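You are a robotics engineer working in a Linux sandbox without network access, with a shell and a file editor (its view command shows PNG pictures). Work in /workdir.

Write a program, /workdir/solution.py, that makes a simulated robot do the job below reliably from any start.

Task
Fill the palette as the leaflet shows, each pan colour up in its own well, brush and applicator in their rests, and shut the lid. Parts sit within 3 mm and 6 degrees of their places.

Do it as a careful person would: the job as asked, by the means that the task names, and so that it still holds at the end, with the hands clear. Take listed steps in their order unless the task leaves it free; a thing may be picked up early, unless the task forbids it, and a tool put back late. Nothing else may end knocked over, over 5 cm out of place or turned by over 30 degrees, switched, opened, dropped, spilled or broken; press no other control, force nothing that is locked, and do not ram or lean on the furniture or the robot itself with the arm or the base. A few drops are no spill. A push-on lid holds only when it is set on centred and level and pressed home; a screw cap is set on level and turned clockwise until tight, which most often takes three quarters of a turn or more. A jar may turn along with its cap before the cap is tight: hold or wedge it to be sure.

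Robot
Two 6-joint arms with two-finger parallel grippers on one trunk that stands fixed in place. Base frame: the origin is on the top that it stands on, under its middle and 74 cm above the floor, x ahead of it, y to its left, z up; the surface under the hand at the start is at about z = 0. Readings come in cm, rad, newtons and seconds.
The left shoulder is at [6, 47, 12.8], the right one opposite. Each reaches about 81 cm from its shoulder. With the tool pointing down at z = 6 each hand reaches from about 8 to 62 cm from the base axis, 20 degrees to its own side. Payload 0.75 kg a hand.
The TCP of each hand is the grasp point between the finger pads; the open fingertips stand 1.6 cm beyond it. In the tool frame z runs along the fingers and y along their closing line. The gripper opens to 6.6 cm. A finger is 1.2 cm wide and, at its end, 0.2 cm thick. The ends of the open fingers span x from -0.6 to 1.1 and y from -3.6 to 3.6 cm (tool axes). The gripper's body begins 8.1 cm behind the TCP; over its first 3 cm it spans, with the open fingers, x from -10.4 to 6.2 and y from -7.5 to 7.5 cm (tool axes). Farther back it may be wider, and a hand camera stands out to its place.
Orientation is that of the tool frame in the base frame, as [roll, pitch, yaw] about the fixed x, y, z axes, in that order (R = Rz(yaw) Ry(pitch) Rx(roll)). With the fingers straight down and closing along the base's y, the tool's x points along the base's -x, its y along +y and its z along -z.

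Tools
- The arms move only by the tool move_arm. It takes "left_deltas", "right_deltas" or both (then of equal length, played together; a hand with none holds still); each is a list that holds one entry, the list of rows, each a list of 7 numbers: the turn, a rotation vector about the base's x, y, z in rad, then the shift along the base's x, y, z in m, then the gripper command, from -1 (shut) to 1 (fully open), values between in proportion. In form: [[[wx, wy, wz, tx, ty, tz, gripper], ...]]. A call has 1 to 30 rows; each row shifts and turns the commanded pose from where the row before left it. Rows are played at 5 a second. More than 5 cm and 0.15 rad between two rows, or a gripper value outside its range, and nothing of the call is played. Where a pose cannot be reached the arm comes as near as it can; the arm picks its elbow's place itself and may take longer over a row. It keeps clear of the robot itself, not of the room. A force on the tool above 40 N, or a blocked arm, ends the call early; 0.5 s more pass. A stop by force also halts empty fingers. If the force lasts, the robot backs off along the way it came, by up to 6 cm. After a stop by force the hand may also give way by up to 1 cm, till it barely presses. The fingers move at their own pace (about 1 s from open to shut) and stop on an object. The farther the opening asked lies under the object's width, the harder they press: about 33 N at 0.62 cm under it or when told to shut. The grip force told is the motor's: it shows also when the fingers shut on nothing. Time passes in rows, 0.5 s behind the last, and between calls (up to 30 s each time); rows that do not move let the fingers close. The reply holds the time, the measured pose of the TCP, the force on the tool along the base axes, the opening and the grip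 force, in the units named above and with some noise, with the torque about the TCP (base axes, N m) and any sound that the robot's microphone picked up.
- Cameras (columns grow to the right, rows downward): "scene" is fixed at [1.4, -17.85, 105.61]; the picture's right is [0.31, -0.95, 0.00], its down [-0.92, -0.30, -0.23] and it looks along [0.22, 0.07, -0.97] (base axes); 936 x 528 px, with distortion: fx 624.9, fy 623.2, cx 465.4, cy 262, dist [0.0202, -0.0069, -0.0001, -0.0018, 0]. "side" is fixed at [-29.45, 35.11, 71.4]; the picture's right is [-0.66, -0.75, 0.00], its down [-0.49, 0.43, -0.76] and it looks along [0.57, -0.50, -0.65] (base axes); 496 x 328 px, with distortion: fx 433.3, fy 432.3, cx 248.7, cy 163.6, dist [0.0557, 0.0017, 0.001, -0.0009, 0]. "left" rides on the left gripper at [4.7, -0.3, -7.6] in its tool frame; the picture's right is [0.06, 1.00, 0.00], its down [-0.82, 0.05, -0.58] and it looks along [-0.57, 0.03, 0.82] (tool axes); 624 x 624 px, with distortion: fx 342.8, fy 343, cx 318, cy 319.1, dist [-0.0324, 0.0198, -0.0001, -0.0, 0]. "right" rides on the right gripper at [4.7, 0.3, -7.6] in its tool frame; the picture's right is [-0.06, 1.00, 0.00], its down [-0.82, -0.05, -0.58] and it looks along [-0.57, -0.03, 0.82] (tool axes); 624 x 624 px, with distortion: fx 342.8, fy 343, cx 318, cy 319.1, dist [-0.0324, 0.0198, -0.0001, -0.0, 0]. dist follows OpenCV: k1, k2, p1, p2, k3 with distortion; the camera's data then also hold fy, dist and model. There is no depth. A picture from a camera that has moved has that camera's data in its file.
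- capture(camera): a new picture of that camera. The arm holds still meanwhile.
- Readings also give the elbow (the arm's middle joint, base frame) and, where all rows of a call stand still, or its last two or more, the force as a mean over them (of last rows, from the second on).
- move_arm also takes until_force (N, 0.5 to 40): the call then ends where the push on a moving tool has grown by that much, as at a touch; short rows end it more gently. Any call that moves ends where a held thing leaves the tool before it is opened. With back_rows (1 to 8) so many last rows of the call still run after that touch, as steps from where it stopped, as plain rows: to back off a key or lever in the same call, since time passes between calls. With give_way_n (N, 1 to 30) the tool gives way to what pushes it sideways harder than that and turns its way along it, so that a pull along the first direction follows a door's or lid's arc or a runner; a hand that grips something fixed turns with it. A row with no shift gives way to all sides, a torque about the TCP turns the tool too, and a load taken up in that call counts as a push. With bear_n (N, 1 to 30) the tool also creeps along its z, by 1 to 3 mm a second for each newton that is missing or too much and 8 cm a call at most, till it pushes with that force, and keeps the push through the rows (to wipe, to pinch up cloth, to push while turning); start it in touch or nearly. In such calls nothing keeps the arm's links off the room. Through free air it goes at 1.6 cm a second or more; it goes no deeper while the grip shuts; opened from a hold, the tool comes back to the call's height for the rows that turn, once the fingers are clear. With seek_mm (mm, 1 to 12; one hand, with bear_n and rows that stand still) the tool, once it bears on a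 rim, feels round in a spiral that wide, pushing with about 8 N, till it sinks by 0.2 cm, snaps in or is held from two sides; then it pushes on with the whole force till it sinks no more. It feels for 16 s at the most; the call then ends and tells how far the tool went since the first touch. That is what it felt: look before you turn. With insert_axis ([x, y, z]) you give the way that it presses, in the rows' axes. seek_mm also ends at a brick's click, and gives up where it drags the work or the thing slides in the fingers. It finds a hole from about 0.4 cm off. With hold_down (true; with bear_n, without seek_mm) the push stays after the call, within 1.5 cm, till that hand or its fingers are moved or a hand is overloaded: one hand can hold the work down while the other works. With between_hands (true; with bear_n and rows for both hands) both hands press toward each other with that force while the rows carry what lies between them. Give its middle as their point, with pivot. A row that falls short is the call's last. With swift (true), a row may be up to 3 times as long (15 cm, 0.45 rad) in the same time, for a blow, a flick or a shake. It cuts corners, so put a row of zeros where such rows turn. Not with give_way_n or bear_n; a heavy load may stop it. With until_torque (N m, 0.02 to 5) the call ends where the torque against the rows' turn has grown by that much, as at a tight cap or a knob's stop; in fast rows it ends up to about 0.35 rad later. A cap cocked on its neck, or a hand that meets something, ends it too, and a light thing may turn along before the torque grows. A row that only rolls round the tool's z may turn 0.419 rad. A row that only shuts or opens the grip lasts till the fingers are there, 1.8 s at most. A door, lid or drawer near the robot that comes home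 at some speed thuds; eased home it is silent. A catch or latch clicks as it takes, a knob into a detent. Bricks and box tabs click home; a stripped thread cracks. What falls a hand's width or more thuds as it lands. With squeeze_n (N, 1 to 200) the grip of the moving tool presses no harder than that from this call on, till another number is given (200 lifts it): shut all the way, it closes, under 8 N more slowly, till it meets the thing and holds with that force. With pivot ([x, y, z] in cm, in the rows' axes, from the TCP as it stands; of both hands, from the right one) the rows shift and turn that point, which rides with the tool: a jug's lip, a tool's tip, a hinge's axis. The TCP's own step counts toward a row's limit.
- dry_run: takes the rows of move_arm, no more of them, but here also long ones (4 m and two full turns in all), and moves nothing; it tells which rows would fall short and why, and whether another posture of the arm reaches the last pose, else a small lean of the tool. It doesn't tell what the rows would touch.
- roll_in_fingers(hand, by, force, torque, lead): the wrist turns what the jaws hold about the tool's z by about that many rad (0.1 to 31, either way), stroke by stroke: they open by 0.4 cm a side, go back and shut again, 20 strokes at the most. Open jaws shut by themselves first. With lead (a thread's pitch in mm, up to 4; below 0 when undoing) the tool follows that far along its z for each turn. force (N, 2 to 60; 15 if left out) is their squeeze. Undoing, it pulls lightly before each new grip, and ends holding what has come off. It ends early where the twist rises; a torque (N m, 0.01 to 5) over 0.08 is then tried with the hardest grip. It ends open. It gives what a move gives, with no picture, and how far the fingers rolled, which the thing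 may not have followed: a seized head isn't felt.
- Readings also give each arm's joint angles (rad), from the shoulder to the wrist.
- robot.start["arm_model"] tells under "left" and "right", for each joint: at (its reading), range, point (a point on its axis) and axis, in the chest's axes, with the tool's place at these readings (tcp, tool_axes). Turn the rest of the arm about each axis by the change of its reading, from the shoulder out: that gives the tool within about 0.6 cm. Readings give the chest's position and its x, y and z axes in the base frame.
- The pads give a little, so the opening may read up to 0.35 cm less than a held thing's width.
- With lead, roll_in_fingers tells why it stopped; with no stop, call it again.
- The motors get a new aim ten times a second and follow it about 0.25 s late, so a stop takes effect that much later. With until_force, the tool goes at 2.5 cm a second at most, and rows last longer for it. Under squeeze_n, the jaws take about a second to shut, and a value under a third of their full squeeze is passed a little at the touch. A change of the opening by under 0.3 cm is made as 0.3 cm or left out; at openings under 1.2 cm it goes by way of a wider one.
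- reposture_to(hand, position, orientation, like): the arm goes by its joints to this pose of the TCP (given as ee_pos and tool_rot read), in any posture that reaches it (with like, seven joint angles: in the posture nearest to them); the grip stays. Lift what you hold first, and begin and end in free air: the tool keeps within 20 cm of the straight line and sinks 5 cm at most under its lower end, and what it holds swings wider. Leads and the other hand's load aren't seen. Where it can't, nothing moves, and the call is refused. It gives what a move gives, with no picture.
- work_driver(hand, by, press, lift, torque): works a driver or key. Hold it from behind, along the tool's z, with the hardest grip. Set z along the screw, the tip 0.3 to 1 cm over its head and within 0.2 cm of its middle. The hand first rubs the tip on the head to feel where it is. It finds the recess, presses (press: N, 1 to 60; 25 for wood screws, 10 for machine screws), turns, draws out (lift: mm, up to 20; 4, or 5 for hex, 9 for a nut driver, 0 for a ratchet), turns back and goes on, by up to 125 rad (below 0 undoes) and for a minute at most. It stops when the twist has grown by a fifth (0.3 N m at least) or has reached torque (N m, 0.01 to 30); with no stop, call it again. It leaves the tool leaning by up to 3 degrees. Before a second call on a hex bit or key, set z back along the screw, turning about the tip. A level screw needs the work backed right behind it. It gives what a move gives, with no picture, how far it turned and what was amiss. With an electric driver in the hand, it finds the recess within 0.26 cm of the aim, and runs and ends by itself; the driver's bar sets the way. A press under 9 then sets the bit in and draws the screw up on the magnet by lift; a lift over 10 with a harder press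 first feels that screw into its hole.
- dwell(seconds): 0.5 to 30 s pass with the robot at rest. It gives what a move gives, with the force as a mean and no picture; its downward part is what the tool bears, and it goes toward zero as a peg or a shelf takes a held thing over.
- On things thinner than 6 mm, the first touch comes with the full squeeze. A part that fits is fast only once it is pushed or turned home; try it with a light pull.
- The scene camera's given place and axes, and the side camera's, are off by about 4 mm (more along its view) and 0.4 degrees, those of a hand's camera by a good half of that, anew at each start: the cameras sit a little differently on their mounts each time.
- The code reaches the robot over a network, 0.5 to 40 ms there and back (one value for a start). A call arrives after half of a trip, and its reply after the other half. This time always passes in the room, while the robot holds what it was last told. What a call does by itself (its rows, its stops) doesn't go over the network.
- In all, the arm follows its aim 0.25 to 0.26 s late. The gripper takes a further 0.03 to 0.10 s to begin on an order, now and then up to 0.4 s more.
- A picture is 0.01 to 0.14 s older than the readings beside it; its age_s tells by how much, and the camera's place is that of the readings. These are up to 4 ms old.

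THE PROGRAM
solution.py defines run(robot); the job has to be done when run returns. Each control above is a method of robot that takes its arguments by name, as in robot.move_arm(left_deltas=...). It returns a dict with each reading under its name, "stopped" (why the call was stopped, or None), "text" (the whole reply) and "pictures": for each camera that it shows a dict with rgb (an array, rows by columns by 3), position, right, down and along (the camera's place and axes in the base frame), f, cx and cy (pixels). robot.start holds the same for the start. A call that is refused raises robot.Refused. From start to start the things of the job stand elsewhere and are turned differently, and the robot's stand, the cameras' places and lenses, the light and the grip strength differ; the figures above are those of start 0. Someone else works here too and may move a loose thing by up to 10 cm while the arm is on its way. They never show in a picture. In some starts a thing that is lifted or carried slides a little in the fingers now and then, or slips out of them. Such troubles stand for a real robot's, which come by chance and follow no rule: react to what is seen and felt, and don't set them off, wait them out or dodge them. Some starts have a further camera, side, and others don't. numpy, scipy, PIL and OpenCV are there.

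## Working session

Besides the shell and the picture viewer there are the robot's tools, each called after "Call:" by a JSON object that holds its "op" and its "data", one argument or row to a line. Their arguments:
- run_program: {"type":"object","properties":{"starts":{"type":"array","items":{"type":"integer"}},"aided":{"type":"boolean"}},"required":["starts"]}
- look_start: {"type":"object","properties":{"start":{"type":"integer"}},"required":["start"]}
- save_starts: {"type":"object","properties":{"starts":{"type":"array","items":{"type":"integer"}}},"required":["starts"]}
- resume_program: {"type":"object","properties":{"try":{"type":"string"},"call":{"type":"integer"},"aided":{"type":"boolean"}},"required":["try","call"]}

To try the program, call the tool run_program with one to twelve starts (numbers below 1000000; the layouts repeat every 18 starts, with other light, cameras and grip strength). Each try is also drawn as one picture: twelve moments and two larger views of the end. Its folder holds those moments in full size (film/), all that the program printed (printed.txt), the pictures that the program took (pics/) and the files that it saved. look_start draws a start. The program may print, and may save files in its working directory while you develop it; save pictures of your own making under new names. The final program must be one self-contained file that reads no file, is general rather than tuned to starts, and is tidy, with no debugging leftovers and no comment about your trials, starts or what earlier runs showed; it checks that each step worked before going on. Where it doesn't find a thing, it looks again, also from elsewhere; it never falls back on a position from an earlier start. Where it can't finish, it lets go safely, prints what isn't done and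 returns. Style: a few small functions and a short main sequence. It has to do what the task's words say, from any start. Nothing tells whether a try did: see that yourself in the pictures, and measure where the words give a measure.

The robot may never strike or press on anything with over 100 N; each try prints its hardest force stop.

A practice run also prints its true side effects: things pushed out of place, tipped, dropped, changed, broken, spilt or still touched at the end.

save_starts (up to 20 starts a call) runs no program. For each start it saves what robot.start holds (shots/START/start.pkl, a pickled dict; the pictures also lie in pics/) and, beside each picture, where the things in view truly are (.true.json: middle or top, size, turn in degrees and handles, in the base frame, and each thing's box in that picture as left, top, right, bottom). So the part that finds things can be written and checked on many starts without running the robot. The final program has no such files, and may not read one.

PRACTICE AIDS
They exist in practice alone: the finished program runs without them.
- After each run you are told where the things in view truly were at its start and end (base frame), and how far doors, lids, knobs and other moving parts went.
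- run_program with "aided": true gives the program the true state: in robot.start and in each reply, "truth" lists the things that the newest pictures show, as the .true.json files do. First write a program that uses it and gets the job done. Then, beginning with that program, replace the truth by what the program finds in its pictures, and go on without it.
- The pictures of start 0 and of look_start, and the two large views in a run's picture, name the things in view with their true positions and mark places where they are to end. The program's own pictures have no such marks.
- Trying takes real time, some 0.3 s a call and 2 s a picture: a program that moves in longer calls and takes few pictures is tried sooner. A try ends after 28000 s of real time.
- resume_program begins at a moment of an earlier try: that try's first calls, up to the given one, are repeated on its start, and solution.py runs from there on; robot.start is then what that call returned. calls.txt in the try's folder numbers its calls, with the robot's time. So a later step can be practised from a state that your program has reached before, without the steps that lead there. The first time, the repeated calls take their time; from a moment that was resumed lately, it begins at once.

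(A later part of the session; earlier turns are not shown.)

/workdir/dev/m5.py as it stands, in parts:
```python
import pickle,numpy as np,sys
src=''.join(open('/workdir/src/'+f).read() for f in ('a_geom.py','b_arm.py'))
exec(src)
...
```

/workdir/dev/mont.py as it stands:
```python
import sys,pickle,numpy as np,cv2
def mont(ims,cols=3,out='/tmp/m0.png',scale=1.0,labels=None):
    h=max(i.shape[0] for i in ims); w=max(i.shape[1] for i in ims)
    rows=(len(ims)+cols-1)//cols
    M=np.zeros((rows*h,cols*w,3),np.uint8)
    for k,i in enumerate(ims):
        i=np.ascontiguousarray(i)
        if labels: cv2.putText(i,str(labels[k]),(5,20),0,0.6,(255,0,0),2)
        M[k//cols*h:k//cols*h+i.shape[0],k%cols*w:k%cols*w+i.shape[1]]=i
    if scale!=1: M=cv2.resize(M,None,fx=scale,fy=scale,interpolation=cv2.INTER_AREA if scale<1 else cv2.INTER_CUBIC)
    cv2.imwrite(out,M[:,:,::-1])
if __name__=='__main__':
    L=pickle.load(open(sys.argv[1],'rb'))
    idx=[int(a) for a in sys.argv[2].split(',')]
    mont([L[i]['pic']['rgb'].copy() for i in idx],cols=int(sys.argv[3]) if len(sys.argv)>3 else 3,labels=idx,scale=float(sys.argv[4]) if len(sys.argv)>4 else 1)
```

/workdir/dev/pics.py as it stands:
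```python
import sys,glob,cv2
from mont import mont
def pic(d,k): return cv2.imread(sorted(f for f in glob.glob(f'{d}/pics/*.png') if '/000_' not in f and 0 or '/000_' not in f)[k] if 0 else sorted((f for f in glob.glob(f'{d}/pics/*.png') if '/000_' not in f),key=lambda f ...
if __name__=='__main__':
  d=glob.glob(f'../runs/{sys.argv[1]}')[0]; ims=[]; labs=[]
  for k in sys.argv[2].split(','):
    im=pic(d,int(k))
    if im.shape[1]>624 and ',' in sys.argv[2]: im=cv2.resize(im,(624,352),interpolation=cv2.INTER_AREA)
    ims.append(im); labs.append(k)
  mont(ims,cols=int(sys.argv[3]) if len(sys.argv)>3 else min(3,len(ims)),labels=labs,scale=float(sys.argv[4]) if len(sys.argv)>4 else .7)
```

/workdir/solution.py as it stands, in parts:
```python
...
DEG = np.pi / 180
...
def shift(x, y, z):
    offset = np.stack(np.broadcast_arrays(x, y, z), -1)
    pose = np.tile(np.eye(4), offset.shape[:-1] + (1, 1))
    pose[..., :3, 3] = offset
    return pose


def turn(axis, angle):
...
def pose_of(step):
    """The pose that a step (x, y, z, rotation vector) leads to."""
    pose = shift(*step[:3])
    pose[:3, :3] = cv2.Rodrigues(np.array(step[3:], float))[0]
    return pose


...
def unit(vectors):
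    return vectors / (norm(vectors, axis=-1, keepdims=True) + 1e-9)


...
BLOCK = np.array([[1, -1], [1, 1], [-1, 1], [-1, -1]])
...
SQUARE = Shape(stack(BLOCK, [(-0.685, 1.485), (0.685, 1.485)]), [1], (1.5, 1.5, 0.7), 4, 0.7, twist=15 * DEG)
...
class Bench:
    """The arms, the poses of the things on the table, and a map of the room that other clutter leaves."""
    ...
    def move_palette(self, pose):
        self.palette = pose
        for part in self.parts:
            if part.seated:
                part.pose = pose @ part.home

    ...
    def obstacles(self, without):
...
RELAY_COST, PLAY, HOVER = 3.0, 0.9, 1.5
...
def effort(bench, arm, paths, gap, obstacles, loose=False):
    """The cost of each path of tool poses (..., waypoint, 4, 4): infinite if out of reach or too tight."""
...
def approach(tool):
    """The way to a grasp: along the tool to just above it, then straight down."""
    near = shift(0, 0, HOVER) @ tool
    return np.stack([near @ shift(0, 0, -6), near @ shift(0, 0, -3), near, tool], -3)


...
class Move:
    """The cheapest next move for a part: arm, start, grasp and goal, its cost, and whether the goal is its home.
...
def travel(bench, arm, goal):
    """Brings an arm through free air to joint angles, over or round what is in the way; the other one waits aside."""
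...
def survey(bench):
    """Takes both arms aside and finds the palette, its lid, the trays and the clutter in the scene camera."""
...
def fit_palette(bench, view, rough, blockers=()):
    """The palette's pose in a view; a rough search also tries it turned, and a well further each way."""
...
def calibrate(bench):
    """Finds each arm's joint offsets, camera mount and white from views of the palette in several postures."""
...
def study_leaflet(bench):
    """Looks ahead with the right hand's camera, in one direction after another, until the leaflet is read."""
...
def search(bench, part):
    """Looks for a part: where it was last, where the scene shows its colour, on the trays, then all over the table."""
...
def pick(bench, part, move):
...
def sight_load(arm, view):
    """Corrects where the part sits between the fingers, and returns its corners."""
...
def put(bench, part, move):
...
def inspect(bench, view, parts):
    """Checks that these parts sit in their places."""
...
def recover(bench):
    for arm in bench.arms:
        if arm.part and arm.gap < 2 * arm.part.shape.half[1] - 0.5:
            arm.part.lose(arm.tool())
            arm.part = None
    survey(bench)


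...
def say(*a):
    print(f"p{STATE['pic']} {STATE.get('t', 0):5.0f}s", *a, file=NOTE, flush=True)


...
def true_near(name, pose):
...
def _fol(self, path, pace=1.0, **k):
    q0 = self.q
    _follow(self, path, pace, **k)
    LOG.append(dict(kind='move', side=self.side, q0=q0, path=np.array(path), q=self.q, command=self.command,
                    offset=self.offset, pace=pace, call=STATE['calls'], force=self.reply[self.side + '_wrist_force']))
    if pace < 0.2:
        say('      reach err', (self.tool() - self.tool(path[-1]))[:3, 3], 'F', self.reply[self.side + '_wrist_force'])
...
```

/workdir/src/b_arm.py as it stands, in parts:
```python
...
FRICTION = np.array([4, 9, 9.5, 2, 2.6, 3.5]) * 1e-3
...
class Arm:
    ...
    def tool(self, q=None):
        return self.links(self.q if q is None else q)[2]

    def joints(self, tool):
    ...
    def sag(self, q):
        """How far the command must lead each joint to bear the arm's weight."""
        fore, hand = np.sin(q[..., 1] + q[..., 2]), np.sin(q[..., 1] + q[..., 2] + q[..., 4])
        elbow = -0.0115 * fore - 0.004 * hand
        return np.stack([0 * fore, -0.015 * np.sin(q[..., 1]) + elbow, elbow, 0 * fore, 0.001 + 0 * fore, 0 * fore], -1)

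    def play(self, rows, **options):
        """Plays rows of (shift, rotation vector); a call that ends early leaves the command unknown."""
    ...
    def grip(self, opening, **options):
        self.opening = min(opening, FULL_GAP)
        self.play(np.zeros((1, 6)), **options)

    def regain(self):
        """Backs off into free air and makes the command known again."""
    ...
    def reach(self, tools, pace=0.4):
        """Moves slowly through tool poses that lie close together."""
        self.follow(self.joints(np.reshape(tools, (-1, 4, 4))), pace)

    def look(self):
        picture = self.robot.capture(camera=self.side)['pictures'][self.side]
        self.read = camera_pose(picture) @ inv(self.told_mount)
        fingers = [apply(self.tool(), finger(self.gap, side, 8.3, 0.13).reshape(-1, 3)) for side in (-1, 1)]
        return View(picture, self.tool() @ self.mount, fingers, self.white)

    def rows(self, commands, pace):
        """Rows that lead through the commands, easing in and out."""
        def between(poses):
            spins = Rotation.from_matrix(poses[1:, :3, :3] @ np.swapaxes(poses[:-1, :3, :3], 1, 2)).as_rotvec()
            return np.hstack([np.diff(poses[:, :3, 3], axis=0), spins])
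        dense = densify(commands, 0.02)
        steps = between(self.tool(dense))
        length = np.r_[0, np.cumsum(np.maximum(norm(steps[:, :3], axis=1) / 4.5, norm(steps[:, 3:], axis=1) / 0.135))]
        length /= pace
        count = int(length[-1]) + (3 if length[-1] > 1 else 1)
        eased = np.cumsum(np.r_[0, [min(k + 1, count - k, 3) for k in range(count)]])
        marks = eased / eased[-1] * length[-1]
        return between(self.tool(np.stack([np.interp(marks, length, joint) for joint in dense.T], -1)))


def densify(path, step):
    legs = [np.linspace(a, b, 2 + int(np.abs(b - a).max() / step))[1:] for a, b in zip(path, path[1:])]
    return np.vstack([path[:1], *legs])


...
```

```bash
cd /workdir; python - <<'E'
def sub(f,a,b):
    p='src/'+f; s=open(p).read(); assert s.count(a)==1,(f,a); open(p,'w').write(s.replace(a,b))
sub('b_arm.py','''    def look(self):''','''    def trace(self, tools):
        """Moves through tool poses at one for each row."""
        path = np.array([self.q, *self.joints(tools)])
        commands = path[1:] - self.offset + self.sag(path[1:]) + np.tanh(np.diff(path, axis=0) / 0.002) * FRICTION
        self.play(steps_between(self.tool(np.vstack([self.command, commands]))))
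        self.command = commands[-1]

    def look(self):''')
sub('b_arm.py','''        def between(poses):
            spins = Rotation.from_matrix(poses[1:, :3, :3] @ np.swapaxes(poses[:-1, :3, :3], 1, 2)).as_rotvec()
            return np.hstack([np.diff(poses[:, :3, 3], axis=0), spins])
''','')
sub('b_arm.py',"steps = between(","steps = steps_between(")
sub('b_arm.py',"return between(","return steps_between(")
sub('b_arm.py','''def densify(''','''def steps_between(poses):
    spins = Rotation.from_matrix(poses[1:, :3, :3] @ np.swapaxes(poses[:-1, :3, :3], 1, 2)).as_rotvec()
    return np.hstack([np.diff(poses[:, :3, 3], axis=0), spins])


def densify(''')
E
cat > /tmp/exp.py <<'E'
def tuck(shape,corner,upto=24):
    corner=np.r_[corner,-shape.half[2]]; way=unit(corner*(1,1,0))
    rows=np.arange(1,upto+1); keys=[0,4,8,9,14,20,24]
    push,height,lean=(np.interp(rows,keys,v) for v in ([0,-.55,-.55,-.55,.55,.5,.2],[HOVER,1,.2,.2,.2,.1,-.25],[0,1,1,1,1,0,0]))
    return np.array([shift(*(corner+p*way+(0,0,h)))@pose_of([0,0,0,*(np.cross((0,0,1),way)*a*.52/norm(corner[:2]))])@shift(*-corner) for p,h,a in zip(push,height,lean)])
def trials(bench,name,rng):
    part=next(p for p in bench.parts if p.name==name)
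    while True:
        try:
            if part.pose is None: search(bench,part)
            move=Move(bench,part); pick(bench,part,move); arm=move.arm
            if move.home: break
            put(bench,part,move)
        except Setback: recover(bench)
    def goal(d=np.eye(4)): return bench.palette@move.goal@d@inv(arm.hold)
    def aim(rough=False):
        view=arm.look(); bench.move_palette(fit_palette(bench,view,rough,[sight_load(arm,view)]))
    def report(tag):
        view=arm.look(); t=true_near('pan',arm.tool()@arm.hold); p=true_near('palette',bench.palette)
        P=shift(*p['centre'][:2],0)@turn(Z,p['yaw']*DEG)@shift(0,.13,.1)@move.goal
        say('T',name,arm.side,tag,'true',(inv(P)@shift(*t['centre']))[:3,3],'tilt',t['tilt'],'mine',(inv(bench.palette@move.goal)@arm.tool()@arm.hold)[:3,3],'F',arm.reply[arm.side+'_wrist_force'],'pal',p['centre'][:2],p['yaw'])
    travel(bench,arm,arm.joints(approach(goal())[0])); aim(True)
    for k in range(6):
        arm.reach(approach(goal())[1:3]); aim(True)
        cs=BLOCK*(1.5 if part.shape is SQUARE else 1.34)
        cost=effort(bench,arm,np.array([goal(tuck(part.shape,c)[[3,8,13]]) for c in cs]),3,bench.obstacles(part))
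        c=cs[(cost+rng.uniform(0,3,4)).argmin()]; o=rng.normal(0,.1,3)*(k>0)
        try: arm.trace(goal(shift(*o)@tuck(part.shape,c)))
        except Setback as e: say('T   setback',e)
        report(f'{np.sign(c)} {o} {cost.round(1)}')
        if arm.command is None: arm.regain()
        elif k<5: arm.reach(approach(goal())[2],.2)
    way = approach(arm.tool()); part.pose, arm.part = way[-1] @ arm.hold, None
    arm.grip(2 * part.shape.half[1] + PLAY); arm.reach(way[2::-1]); inspect(bench, arm.look(), [part])
def _run(robot):
    bench=Bench(robot); survey(bench); calibrate(bench); study_leaflet(bench); rng=np.random.default_rng(1)
    for name in ('black','teal','pink'): trials(bench,name,rng)
E
cat src/[a-z]_*.py /tmp/exp.py > solution.py
```

```text
(no output)
```

Call:
{"op": "run_program", "data": {
  "starts": [2,4],
  "aided": true
}}

```text
start 2: the program ran to its end; ended at 210 s after 99 calls; force stops 0; side effects: pal teal is still touched; pal teal does not stay where it was left; picture: runs/019_start2/film.png
truly, at the start (base frame, cm): cream colour palette middle [23.2, -8.6, 1.2], turned -161.0 degrees; square colour pan middle [32.1, -39.7, 1.1], turned -13.0 degrees; square colour pan middle [29.6, 15.1, 1.1], turned -94.0 degrees; square colour pan middle [42.1, -33.5, 1.1], turned 131.0 degrees; square colour pan middle [30.5, 27.5, 1.1], turned -94.0 degrees; square colour pan middle [38.6, 14.5, 1.1], turned -94.0 degrees; square colour pan middle [39.2, -38.8, 1.1], turned -90.0 degrees; square colour pan middle [31.3, -32.7, 1.1], turned 46.0 degrees; square colour pan middle [39.5, 26.8, 1.1], turned -94.0 degrees; square colour pan middle [30.1, 21.3, 1.1], turned -94.0 degrees; square colour pan middle [39.2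, -45.0, 1.1], turned -90.0 degrees; round blusher pan middle [30.2, -45.0, 1.1], turned -90.0 degrees; round blusher pan middle [39.1, 20.6, 1.1], turned -94.0 degrees; lip brush middle [23.3, -38.8, 1.4], turned -90.0 degrees; sponge applicator middle [23.2, 21.9, 1.4], turned -94.0 degrees; palette lid middle [27.3, -20.2, 7.7], turned to 118.7 degrees (shut 0.0, open 120.0)
truly, at the end (base frame, cm): cream colour palette middle [22.6, -7.8, 1.2], turned -164.0 degrees; square colour pan middle [32.1, -39.7, 1.1], turned -13.0 degrees; square colour pan middle [29.6, 15.2, 1.1], turned -94.0 degrees; square colour pan middle [42.1, -33.5, 1.1], turned 131.0 degrees; square colour pan middle [30.5, 27.5, 1.1], turned -94.0 degrees; square colour pan middle [38.6, 14.5, 1.1], turned -94.0 degrees; square colour pan middle [33.4, -4.0, 2.3], turned 16.0 degrees; square colour pan middle [31.3, -32.7, 1.1], turned 46.0 degrees; square colour pan middle [39.5, 26.8, 1.1], turned -94.0 degrees; square colour pan middle [20.9, -8.2, 3.6], turned 17.0 degrees; square colour pan middle [39.2, -45.0, 1.1], turned -90.0 degrees; round blusher pan middle [30.2, -45.0, 1.1], turned -90.0 degrees; round blusher pan middle [39.1, 20.6, 1.1], turned -94.0 degrees; lip brush middle [23.3, -38.8, 1.4], turned -90.0 degrees; sponge applicator middle [23.2, 21.9, 1.4], turned -94.0 degrees; palette lid middle [26.1, -19.7, 7.6], turned to 120.0 degrees (shut 0.0, open 120.0)
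truly, parts that move: palette lid turns from 0 (shut) to 120 (open) degrees: 118.7 at the start, 118.7 to 120 on the way, 120 at the end
k(); bench.move_palette(fit_palette(bench,view,rough,[sight_load(arm,view)]))
                                        ~~~~~~~~~~~^^^^^^^^^^^^^^^^^^^^^^^^^^^^^^^^^^^^^^^^^
  File "solution.py", line 1287, in g
    r = f(*a, **k)
  File "solution.py", line 925, in fit_palette
    raise Setback('the palette was not where it was expected')
<run_path>.Setback: the palette was not where it was expected

start 4: the program ran to its end; ended at 63 s after 28 calls; force stops 0; side effects: none; picture: runs/019_start4/film.png
truly, at the start (base frame, cm): cream colour palette middle [35.1, -15.4, 1.2], turned -97.0 degrees; square colour pan middle [44.2, -42.4, 1.1], turned 82.0 degrees; square colour pan middle [31.1, 9.8, 1.1], turned -90.0 degrees; square colour pan middle [42.4, -35.2, 1.1], turned 95.0 degrees; square colour pan middle [31.2, 22.2, 1.1], turned -90.0 degrees; square colour pan middle [40.1, 9.8, 1.1], turned -90.0 degrees; square colour pan middle [36.2, -38.8, 1.1], turned 38.0 degrees; square colour pan middle [30.7, -37.6, 1.1], turned -90.0 degrees; square colour pan middle [40.2, 22.2, 1.1], turned -90.0 degrees; square colour pan middle [31.2, 16.0, 1.1], turned -90.0 degrees; square colour pan middle [39.7, -49.9, 1.1], turned -90.0 degrees; round blusher pan middle [30.7, -50.0, 1.1], turned -90.0 degrees; round blusher pan middle [40.2, 16.0, 1.1], turned -90.0 degrees; lip brush middle [23.7, -43.8, 1.4], turned -90.0 degrees; sponge applicator middle [24.2, 16.0, 1.4], turned -90.0 degrees; left pan tray middle [33.7, 16.0, 0.9], turned -90.0 degrees
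truly, at the end (base frame, cm): cream colour palette middle [35.1, -15.4, 1.2], turned -97.0 degrees; square colour pan middle [44.2, -42.4, 1.1], turned 82.0 degrees; square colour pan middle [31.1, 9.8, 1.1], turned -90.0 degrees; square colour pan middle [42.4, -35.2, 1.1], turned 95.0 degrees; square colour pan middle [31.2, 22.2, 1.1], turned -90.0 degrees; square colour pan middle [40.1, 9.8, 1.1], turned -90.0 degrees; square colour pan middle [36.2, -38.8, 1.1], turned 38.0 degrees; square colour pan middle [30.7, -37.6, 1.1], turned -90.0 degrees; square colour pan middle [40.2, 22.2, 1.1], turned -90.0 degrees; square colour pan middle [31.2, 16.0, 1.1], turned -90.0 degrees; square colour pan middle [39.7, -49.9, 1.1], turned -90.0 degrees; round blusher pan middle [30.7, -50.0, 1.1], turned -90.0 degrees; round blusher pan middle [40.2, 16.0, 1.1], turned -90.0 degrees; lip brush middle [23.7, -43.8, 1.4], turned -90.0 degrees; sponge applicator middle [24.2, 16.0, 1.4], turned -90.0 degrees; folded pyjama top middle [32.5, 42.2, 3.1], turned -90.0 degrees
truly, parts that move: palette lid turns from 0 (shut) to 120 (open) degrees: 118.4 at the start, 118.4 to 118.4 on the way, 118.4 at the end
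)
    ~~~~^^^^^^^^^^^^
  File "solution.py", line 1396, in _run
    bench=Bench(robot); survey(bench); calibrate(bench); study_leaflet(bench); rng=np.random.default_rng(1)
                                                         ~~~~~~~~~~~~~^^^^^^^
  File "solution.py", line 983, in study_leaflet
    raise Setback('the leaflet could not be read')
<run_path>.Setback: the leaflet could not be read
```

```bash
cd /workdir; grep -E " T |!!|load" runs/019_start2/note.txt | cut -c1-210; grep leaflet runs/019_start4/note.txt | head -6; dev/pd pics.py 019_start4 0,7,8,9,10,11 3 .6
```

```text
p11    79s    load sup 0.98/52 [0.09 0.01 1.56] pitch 1.4 gap 2.93
p12    81s    load sup 0.82/45 [ 0.09 -0.    1.52] pitch 4.2 gap 2.93
p13    88s T black right [-1.  1.] [ 0.  0. -0.] [0.6 0.3 0.9 0.9] true [-0.02 -0.02  0.2 ] tilt 5 mine [-0.15  0.15  0.12] F [-5.1, -8.2, 0.6] pal [23.1, -8.7] -161.0
p14    92s    load sup 0.91/49 [0.11 0.   1.49] pitch 4.6 gap 2.93
p15    98s T black right [-1.  1.] [ 0.05 -0.07 -0.02] [0.5 0.4 0.9 1. ] true [-0.02 -0.02  0.2 ] tilt 5 mine [-0.07  0.1   0.07] F [-4.3, -7.5, 0.1] pal [23.1, -8.8] -161.0
p16   101s    load sup 0.89/48 [ 0.12 -0.01  1.49] pitch 4.7 gap 2.93
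p17   108s T black right [-1.  1.] [-0.08 -0.03  0.  ] [0.5 0.4 1.  1. ] true [0.09 0.02 0.2 ] tilt 5 mine [-0.14  0.15  0.05] F [-5.5, -7.8, 0.1] pal [23.0, -9.0] -162.0
p18   111s    load sup 0.86/47 [ 0.12 -0.01  1.49] pitch 4.7 gap 2.93
p19   117s T black right [ 1. -1.] [-0.19 -0.02 -0.04] [0.5 0.4 1.  1. ] true [ 0.16 -0.43  0.7 ] tilt 7 mine [ 0.22 -0.4   0.58] F [4.3, 6.0, 5.9] pal [23.0, -9.0] -162.0
p20   121s    load sup 0.91/49 [ 0.12 -0.01  1.49] pitch 4.1 gap 2.93
p21   128s T black right [ 1. -1.] [-0.11 -0.04  0.2 ] [0.5 0.4 0.9 1. ] true [ 0.35 -0.17  0.7 ] tilt 6 mine [ 0.37 -0.17  0.58] F [4.0, 7.4, 3.6] pal [23.0, -9.0] -162.0
p22   131s    load sup 0.95/51 [ 0.11 -0.02  1.5 ] pitch 3.8 gap 2.93
p23   137s T black right [1. 1.] [ 0.02  0.01 -0.12] [0.5 0.4 0.9 0.9] true [0.56 0.49 0.7 ] tilt 6 mine [0.56 0.49 0.61] F [-4.9, -3.6, 6.2] pal [23.0, -9.0] -162.0
p28   167s    load sup 0.91/49 [ 0.38 -0.    1.77] pitch 7.5 gap 2.93
p29   170s    load sup 0.98/52 [ 0.4  -0.    1.73] pitch 8.1 gap 2.93
p30   177s T teal left [-1. -1.] [ 0.  0. -0.] [inf inf 0.3 0.4] true [ 0.08 -0.26  0.6 ] tilt 1 mine [-0.17 -0.3   0.51] F [-3.2, 10.4, 1.5] pal [22.8, -8.7] -162.0
p31   180s    load sup 0.98/52 [0.4  0.01 1.73] pitch 8.6 gap 2.93
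p32   187s T teal left [-1. -1.] [ 0.07 -0.05  0.09] [inf inf 0.3 0.5] true [ 0.08 -0.35  0.6 ] tilt 1 mine [-0.05 -0.41  0.67] F [-3.7, 11.2, 1.5] pal [22.7, -8.5] -163.0
p33   190s    load sup 0.93/49 [0.39 0.   1.76] pitch 8.1 gap 2.93
p34   197s T teal left [-1. -1.] [-0.03  0.01  0.03] [inf 2.8 0.3 0.5] true [-0.01 -0.33  0.6 ] tilt 0 mine [-0.12 -0.37  0.6 ] F [-3.1, 10.0, 2.9] pal [22.6, -8.2] -163.0
p35   200s    load sup 0.95/50 [0.41 0.01 1.73] pitch 9.3 gap 2.93
p36   207s T teal left [-1.  1.] [ 0.02  0.08 -0.16] [2.  1.7 0.3 0.5] true [ 0.01 -0.01  0.1 ] tilt 1 mine [-0.27  0.14  0.16] F [-3.3, 12.7, 0.7] pal [22.6, -7.8] -164.0
p37   210s    load sup 0.95/50 [ 0.4  -0.    1.76] pitch 8.2 gap 2.93
    view=arm.look(); bench.move_palette(fit_palette(bench,view,rough,[sight_load(arm,view)]))
p7    56s leaflet None
p8    58s leaflet None
p9    60s leaflet None
p10    61s leaflet None
p11    63s leaflet None
    bench=Bench(robot); survey(bench); calibrate(bench); study_leaflet(bench); rng=np.random.default_rng(1)
```

View /tmp/m0.png

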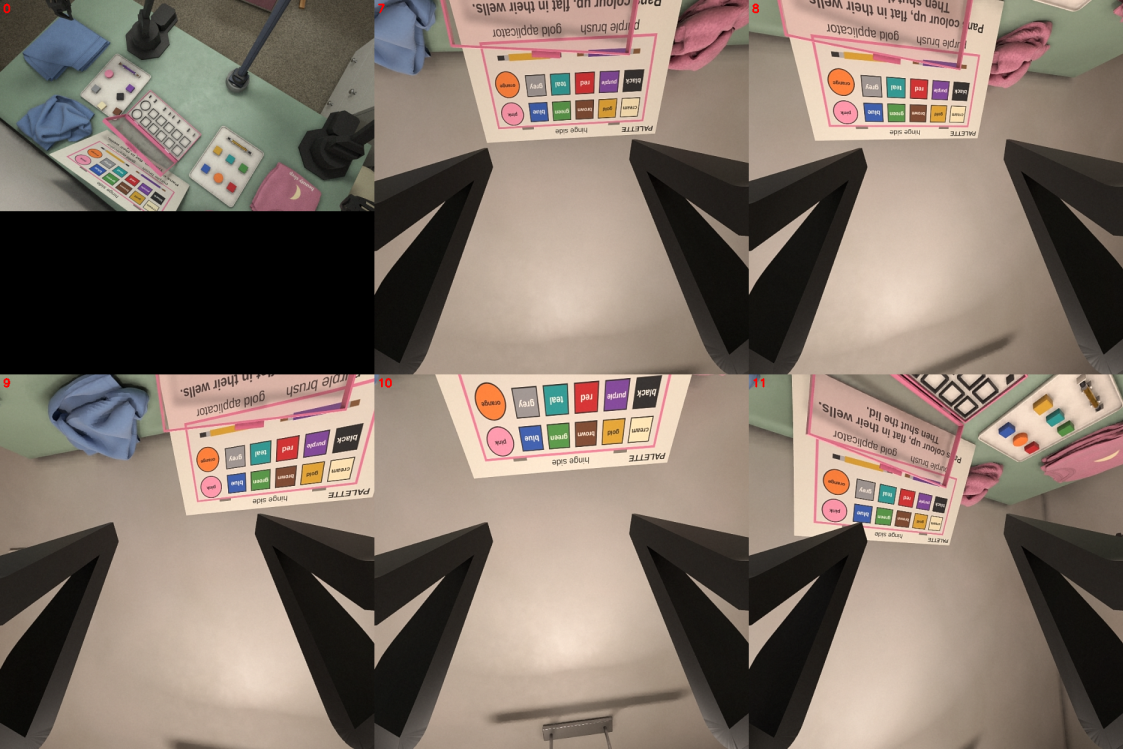

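```bash
cd /workdir; ls; ls src dev runs; wc -l src/*.py; cat dev/build
```

```text
dev
pics
runs
shots
solution.py
src
start0
dev:
ba.pkl
ba.py
base.py
build
cal.pkl
cam.py
col.py
data.py
fing.py
fits.py
grip.py
kin.py
lag.py
lag2.py
lay18.py
loc.py
m2.py
m3.py
m4.py
m5.py
m6.py
mont.py
pd
pics.py
puts.py
r1.py
r2.py
t1.py
t2.py
t3.py
t4.py
t5.py

runs:
002_start15
003_start1
004_start1
005_start1
006_start18
006_start19
006_start20
007_start21
007_start22
007_start23
007_start24
007_start25
007_start26
007_start27
007_start28
007_start29
007_start30
007_start31
007_start32
008_start33
008_start34
008_start35
009_start1
010_start1
011_start1
011_start23
012_start1
012_start23
013_start1
014_start0
014_start1
015_start7
016_start7
017_start7
018_start0
018_start2
019_start2
019_start4

src:
a_geom.py
b_arm.py
b_shapes.py
c_view.py
d_fit.py
e_find.py
f_leaf.py
g_bench.py
h_plan.py
i_move.py
j_work.py
k_main.py
z_debug.py
   70 src/a_geom.py
  142 src/b_arm.py
   90 src/b_shapes.py
   55 src/c_view.py
   79 src/d_fit.py
  154 src/e_find.py
   47 src/f_leaf.py
   63 src/g_bench.py
  127 src/h_plan.py
  203 src/i_move.py
  132 src/j_work.py
   64 src/k_main.py
  134 src/z_debug.py
 1360 total
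#!/bin/bash
cd /workdir; cat src/[a-y]_*.py > solution.py; [ "$1" = final ] || cat src/z_debug.py >> solution.py
python -m pyflakes solution.py 2>/dev/null | head; python -c "import ast;ast.parse(open('solution.py').read())"; wc -l solution.py
```

```bash
cd /workdir; cat src/a_geom.py src/b_arm.py src/b_shapes.py
```

```text
"""Fills the make-up palette as its leaflet shows and shuts the lid.

Lengths are in cm, angles in rad, poses are 4 x 4 matrices in the robot's base frame.
"""
from contextlib import suppress

import cv2
import numpy as np
from numpy.linalg import inv, norm
from scipy.ndimage import map_coordinates
from scipy.optimize import least_squares, linear_sum_assignment
from scipy.spatial.transform import Rotation

X, Y, Z = range(3)
DEG = np.pi / 180


class Setback(Exception):
    """A step did not work as planned; the robot looks again and tries anew."""


# ---------------------------------------------------------------- geometry

def shift(x, y, z):
    offset = np.stack(np.broadcast_arrays(x, y, z), -1)
    pose = np.tile(np.eye(4), offset.shape[:-1] + (1, 1))
    pose[..., :3, 3] = offset
    return pose


def turn(axis, angle):
    pose = np.tile(np.eye(4), np.shape(angle) + (1, 1))
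    i, j = (axis + 1) % 3, (axis + 2) % 3
    pose[..., i, i] = pose[..., j, j] = np.cos(angle)
    pose[..., j, i] = np.sin(angle)
    pose[..., i, j] = -np.sin(angle)
    return pose


def pose_of(step):
    """The pose that a step (x, y, z, rotation vector) leads to."""
    pose = shift(*step[:3])
    pose[:3, :3] = cv2.Rodrigues(np.array(step[3:], float))[0]
    return pose


def step_of(pose):
    return np.concatenate([pose[..., :3, 3], Rotation.from_matrix(pose[..., :3, :3]).as_rotvec()], -1)


def apply(pose, points):
    return points @ np.swapaxes(pose[..., :3, :3], -1, -2) + pose[..., None, :3, 3]


def unit(vectors):
    return vectors / (norm(vectors, axis=-1, keepdims=True) + 1e-9)


def yaw_of(pose):
    return np.arctan2(pose[1, 0], pose[0, 0])


def grid(*axes):
    return np.stack(np.meshgrid(*axes, indexing='ij'), -1).reshape(-1, len(axes))


def corners_of(pose, half):
    return apply(pose, grid(*[(-1, 1)] * 3) * half)


# ---------------------------------------------------------------- arms

UPPER_ARM, FOREARM, HAND, FULL_GAP = 30.58, 30.0, 19.98, 6.6
LOWEST = np.array([-2.2, -1.2, 0.33, -2.0, 0.3, -2.9])
HIGHEST = np.array([2.2, 1.38, 2.6, 2.0, 2.1, 2.9])
FRICTION = np.array([4, 9, 9.5, 2, 2.6, 3.5]) * 1e-3
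RAISE, FOLD = np.array([0, -1, 0, 0, 1, 0]), np.array([0, -0.5, 1, 0, -0.5, 0])
DOWN = turn(Y, np.pi)
ASIDE = dict(left=shift(28, 50, 28) @ DOWN, right=shift(24, -64, 28) @ turn(Z, -0.7) @ DOWN)


class Arm:
    """One arm, steered by its true joint angles: the readings plus calibrated offsets."""

    def __init__(self, robot, side):
        self.robot, self.side = robot, side
        self.base = shift(6, 47 if side == 'left' else -47, 12.8)
        self.offset = np.zeros(6)
        self.opening = FULL_GAP
        self.command = self.white = self.part = self.hold = None
        self.note(robot.start)
        self.mount = self.told_mount = inv(self.read) @ camera_pose(robot.start['pictures'][side])
        self.aside = self.joints(ASIDE[side])

    def links(self, q):
        """Frames of the upper arm, the forearm and the tool."""
        q = np.moveaxis(q, -1, 0)
        upper = self.base @ turn(Z, q[0]) @ turn(Y, q[1])
        fore = upper @ shift(0, 0, UPPER_ARM) @ turn(Y, q[2])
        wrist = fore @ shift(0, 0, FOREARM) @ turn(Z, q[3]) @ turn(Y, q[4]) @ turn(Z, q[5])
        return upper, fore, wrist @ shift(0, 0, HAND)

    def tool(self, q=None):
        return self.links(self.q if q is None else q)[2]

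    def joints(self, tool):
        x, y, z = np.moveaxis((inv(self.base) @ tool @ shift(0, 0, -HAND))[..., :3, 3], -1, 0)
        cosine = (x * x + y * y + z * z - UPPER_ARM ** 2 - FOREARM ** 2) / (2 * UPPER_ARM * FOREARM)
        bend = np.arccos(np.clip(cosine, -1, 1))
        waist = np.arctan2(y, x)
        lean = np.arctan2(np.hypot(x, y), z) - np.arctan2(FOREARM * np.sin(bend), UPPER_ARM + FOREARM * np.cos(bend))
        wrist = turn(Y, -lean - bend) @ turn(Z, -waist) @ tool
        return np.stack([waist, lean, bend, np.arctan2(wrist[..., 1, 2], wrist[..., 0, 2]),
                         np.arccos(np.clip(wrist[..., 2, 2], -1, 1)),
                         np.arctan2(wrist[..., 2, 1], -wrist[..., 2, 0])], -1)

    @property
    def q(self):
        return self.joints(self.read) + self.offset

    def note(self, reply):
        self.reply = reply
        self.read = shift(*reply[self.side + '_ee_pos'])
        self.read[:3, :3] = Rotation.from_euler('xyz', reply[self.side + '_tool_rot']).as_matrix()
        self.gap = reply[self.side + '_finger_gap']

    def sag(self, q):
        """How far the command must lead each joint to bear the arm's weight."""
        fore, hand = np.sin(q[..., 1] + q[..., 2]), np.sin(q[..., 1] + q[..., 2] + q[..., 4])
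        elbow = -0.0115 * fore - 0.004 * hand
        return np.stack([0 * fore, -0.015 * np.sin(q[..., 1]) + elbow, elbow, 0 * fore, 0.001 + 0 * fore, 0 * fore], -1)

    def play(self, rows, **options):
        """Plays rows of (shift, rotation vector); a call that ends early leaves the command unknown."""
        rows = [[*row[3:], *(row[:3] / 100), 2 * self.opening / FULL_GAP - 1] for row in np.array(rows, float)]
        for first in range(0, len(rows), 30):
            self.note(self.robot.move_arm(**{self.side + '_deltas': [rows[first:first + 30]]}, **options))
            if self.reply['stopped'] or 'out of reach' in self.reply['text']:
                self.command = None
                raise Setback(f"the {self.side} arm stopped: {self.reply['stopped'] or 'out of reach'}")

    def grip(self, opening, **options):
        self.opening = min(opening, FULL_GAP)
        self.play(np.zeros((1, 6)), **options)

    def regain(self):
        """Backs off into free air and makes the command known again."""
        if self.read[2, 3] < 15:
            with suppress(Setback):
                self.play([[0, 0, 0.5, 0, 0, 0]] * 3 + [[*-1.5 * self.read[:3, 2], 0, 0, 0]] * 3)
        q = self.joints(self.read)
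        q = q + 0.03 * RAISE + max(0.5 - q[2], 0) * FOLD
        goal = self.tool(q)
        self.note(self.robot.reposture_to(hand=self.side, position=list(goal[:3, 3]),
                                          orientation=list(Rotation.from_matrix(goal[:3, :3]).as_euler('xyz')),
                                          like=self.reply[self.side + '_joint angles']))
        self.command = q

    def follow(self, path, pace=1.0):
        """Moves through joint waypoints, leading each joint by its sag and its friction."""
        path = np.array([self.q, *path])
        aims, leads = path - self.offset + self.sag(path), np.tanh(np.diff(path, axis=0) / 0.004) * FRICTION
        commands = np.vstack([self.command, *np.stack([aims[:-1] + leads, aims[1:] + leads], 1)])
        self.play(self.rows(commands, pace))
        self.command = commands[-1]

    def reach(self, tools, pace=0.4):
        """Moves slowly through tool poses that lie close together."""
        self.follow(self.joints(np.reshape(tools, (-1, 4, 4))), pace)

    def trace(self, tools):
        """Moves through tool poses at one for each row."""
        path = np.array([self.q, *self.joints(tools)])
        commands = path[1:] - self.offset + self.sag(path[1:]) + np.tanh(np.diff(path, axis=0) / 0.002) * FRICTION
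        self.play(steps_between(self.tool(np.vstack([self.command, commands]))))
        self.command = commands[-1]

    def look(self):
        picture = self.robot.capture(camera=self.side)['pictures'][self.side]
        self.read = camera_pose(picture) @ inv(self.told_mount)
        fingers = [apply(self.tool(), finger(self.gap, side, 8.3, 0.13).reshape(-1, 3)) for side in (-1, 1)]
        return View(picture, self.tool() @ self.mount, fingers, self.white)

    def rows(self, commands, pace):
        """Rows that lead through the commands, easing in and out."""
        dense = densify(commands, 0.02)
        steps = steps_between(self.tool(dense))
        length = np.r_[0, np.cumsum(np.maximum(norm(steps[:, :3], axis=1) / 4.5, norm(steps[:, 3:], axis=1) / 0.135))]
        length /= pace
        count = int(length[-1]) + (3 if length[-1] > 1 else 1)
        eased = np.cumsum(np.r_[0, [min(k + 1, count - k, 3) for k in range(count)]])
        marks = eased / eased[-1] * length[-1]
        return steps_between(self.tool(np.stack([np.interp(marks, length, joint) for joint in dense.T], -1)))


def steps_between(poses):
    spins = Rotation.from_matrix(poses[1:, :3, :3] @ np.swapaxes(poses[:-1, :3, :3], 1, 2)).as_rotvec()
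    return np.hstack([np.diff(poses[:, :3, 3], axis=0), spins])


def densify(path, step):
    legs = [np.linspace(a, b, 2 + int(np.abs(b - a).max() / step))[1:] for a, b in zip(path, path[1:])]
    return np.vstack([path[:1], *legs])


def camera_pose(picture):
    pose = shift(*picture['position'])
    axes = np.array([picture['right'], picture['down'], picture['along']]).T
    pose[:3, :3] = Rotation.from_matrix(axes).as_matrix()
    return pose


# ---------------------------------------------------------------- shapes

def edges_of(rings, creases=(), upright=True, spacing=0.35):
    """Points along the edges of a solid that is given as a stack of anticlockwise polygons.

    Each comes with its edge's direction and the normals of the two faces that meet there.
    An edge shows where one of these faces the camera; a crease shows also where both do.
    """
    rings = np.array(rings, float)
    around, along = np.roll(rings, -1, 1) - rings, np.diff(rings, axis=0)
    faces = np.cross(around[1:] + around[:-1], along)
    lid = np.cross(around[:1], np.roll(around[:1], -1, 1))
    last = lid if along.sum(0)[0] @ lid[0, 0] > 1e-6 else -lid
    crease = np.isin(np.arange(len(rings)), creases)[:, None, None] + 0 * rings
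    edges = np.stack([rings, around, np.vstack([-lid, faces]), np.vstack([faces, last]), crease], -2)
    if upright:
        edges = np.vstack([edges, np.stack([rings[:-1], along, np.roll(faces, 1, 1), faces, 0 * along], -2)])
    edges = edges.reshape(-1, 5, 3)
    counts = np.ceil(norm(edges[:, 1], axis=1) / spacing).astype(int)
    edges = np.repeat(edges, counts, 0)
    edges[:, 0] += edges[:, 1] * np.concatenate([(np.arange(n) + 1.5) / (n + 2) for n in counts])[:, None]
    edges[:, 1:4] = unit(edges[:, 1:4])
    return edges


def stack(outline, profile, centre=(0, 0)):
    """Rings of a solid whose outline is scaled to each (height, size) of the profile."""
    return np.array([np.c_[centre + outline * size, np.full(len(outline), z)] for z, size in profile])


BLOCK = np.array([[1, -1], [1, 1], [-1, 1], [-1, -1]])
CIRCLE = np.array([[np.cos(angle), np.sin(angle)] for angle in np.arange(28) * np.pi / 14]) * 1.003


class Shape:
    """A kind of part. Its origin is its middle; the fingers close along its y.

    turns is its symmetry, seat its height over the floor where it belongs, tip_depth how far the fingertips
    reach below its middle, and twist how far from square they may close on it.
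    """

    def __init__(self, rings, creases, half, turns, seat, tip_depth=0.0, twist=0.0):
        self.edges, self.half = edges_of(rings, creases), np.array(half)
        self.seat, self.tip_depth = seat, tip_depth
        self.turns = turn(Z, np.arange(turns) * 2 * np.pi / turns)
        yaws, self.twists = grid(np.arange(turns) * 2 * np.pi / turns, np.unique([-twist, 0, twist])).T
        self.starts = turn(Z, yaws + self.twists)


STICK_PROFILE = [(-5.5, 0.3), (-4.4, 0.38), (-3.6, 0.455), (3.6, 0.455), (4.4, 0.38), (5.5, 0.3)]
SQUARE = Shape(stack(BLOCK, [(-0.685, 1.485), (0.685, 1.485)]), [1], (1.5, 1.5, 0.7), 4, 0.7, twist=15 * DEG)
ROUND = Shape(stack(CIRCLE, [(-0.685, 1.89), (0.685, 1.89)]), [1], (1.9, 1.9, 0.7), 24, 0.7)
STICK = Shape(stack(CIRCLE[::2], STICK_PROFILE)[..., [2, 0, 1]], [1, 2, 3, 4], (5.6, 0.45, 0.45), 2, 1.05, 0.33)

FLOOR, WALL, PALETTE_HALF = 0.9, 0.56, np.array([15.2, 7.4, 1.3])
TRAY_FLOOR, TRAY_HALF = 0.4, np.array([13, 10.5, 1.7])
SQUARE_WELLS = [(4.6 * column - 12, y) for y in (4.4, -0.35) for column in range(5)]
ROUND_WELLS = [(11.7, 4.55), (11.7, -0.7)]
RESTS = [(-7.05, -5.03), (6.95, -5.03)]
HINGE, LID_LENGTH, LID_DEPTH, LID_OPEN = shift(0, 7.58, 1.6), 15.1, 2.0, 119 * DEG


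def palette_edges():
    def well(outline, centre, outer, inner, height):
        return stack(outline, [(FLOOR, outer), (FLOOR + height, outer), (FLOOR + height, inner), (FLOOR, inner)], centre)

    def post(centre, half, height):
        return stack(BLOCK * half, [(FLOOR, 1), (FLOOR + height, 1)], centre)
    wells = [well(BLOCK, centre, 1.857, 1.556, WALL) for centre in SQUARE_WELLS]
    wells += [well(CIRCLE, centre, 2.31, 1.955, 0.51) for centre in ROUND_WELLS]
    posts = [post((x + dx, y), (0.15, 0.7), 1.27) for x, y in RESTS for dx in (-5.9, 5.9)]
    posts += [post((x + dx, y + dy), (0.3, 0.145), 1.19) for x, y in RESTS for dx, dy in BLOCK * (2.8, 0.655)]
    return np.vstack([edges_of(rings, upright=False) for rings in wells] + [edges_of(rings) for rings in posts])


PALETTE = palette_edges()
TRAY = edges_of(stack(BLOCK * TRAY_HALF[:2], [(1.55, 1), (1.7, 1)]), spacing=0.7)
TIP, TIP_X = 1.6, 0.36


def finger(gap, side, length, spread=0.0):
    """Rings of the wedge at a finger's end, in the tool frame."""
    rings = []
    for back in (length, 0):
        half_x, thickness = 0.507 + (0.189 + spread) * back, 0.19 + 0.39 * back
        centre = TIP_X + 0.021 * back, side * (gap + thickness) / 2
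        rings.append(stack(BLOCK * (half_x, thickness / 2), [(TIP - back, 1)], centre)[0])
    return np.array(rings)
```

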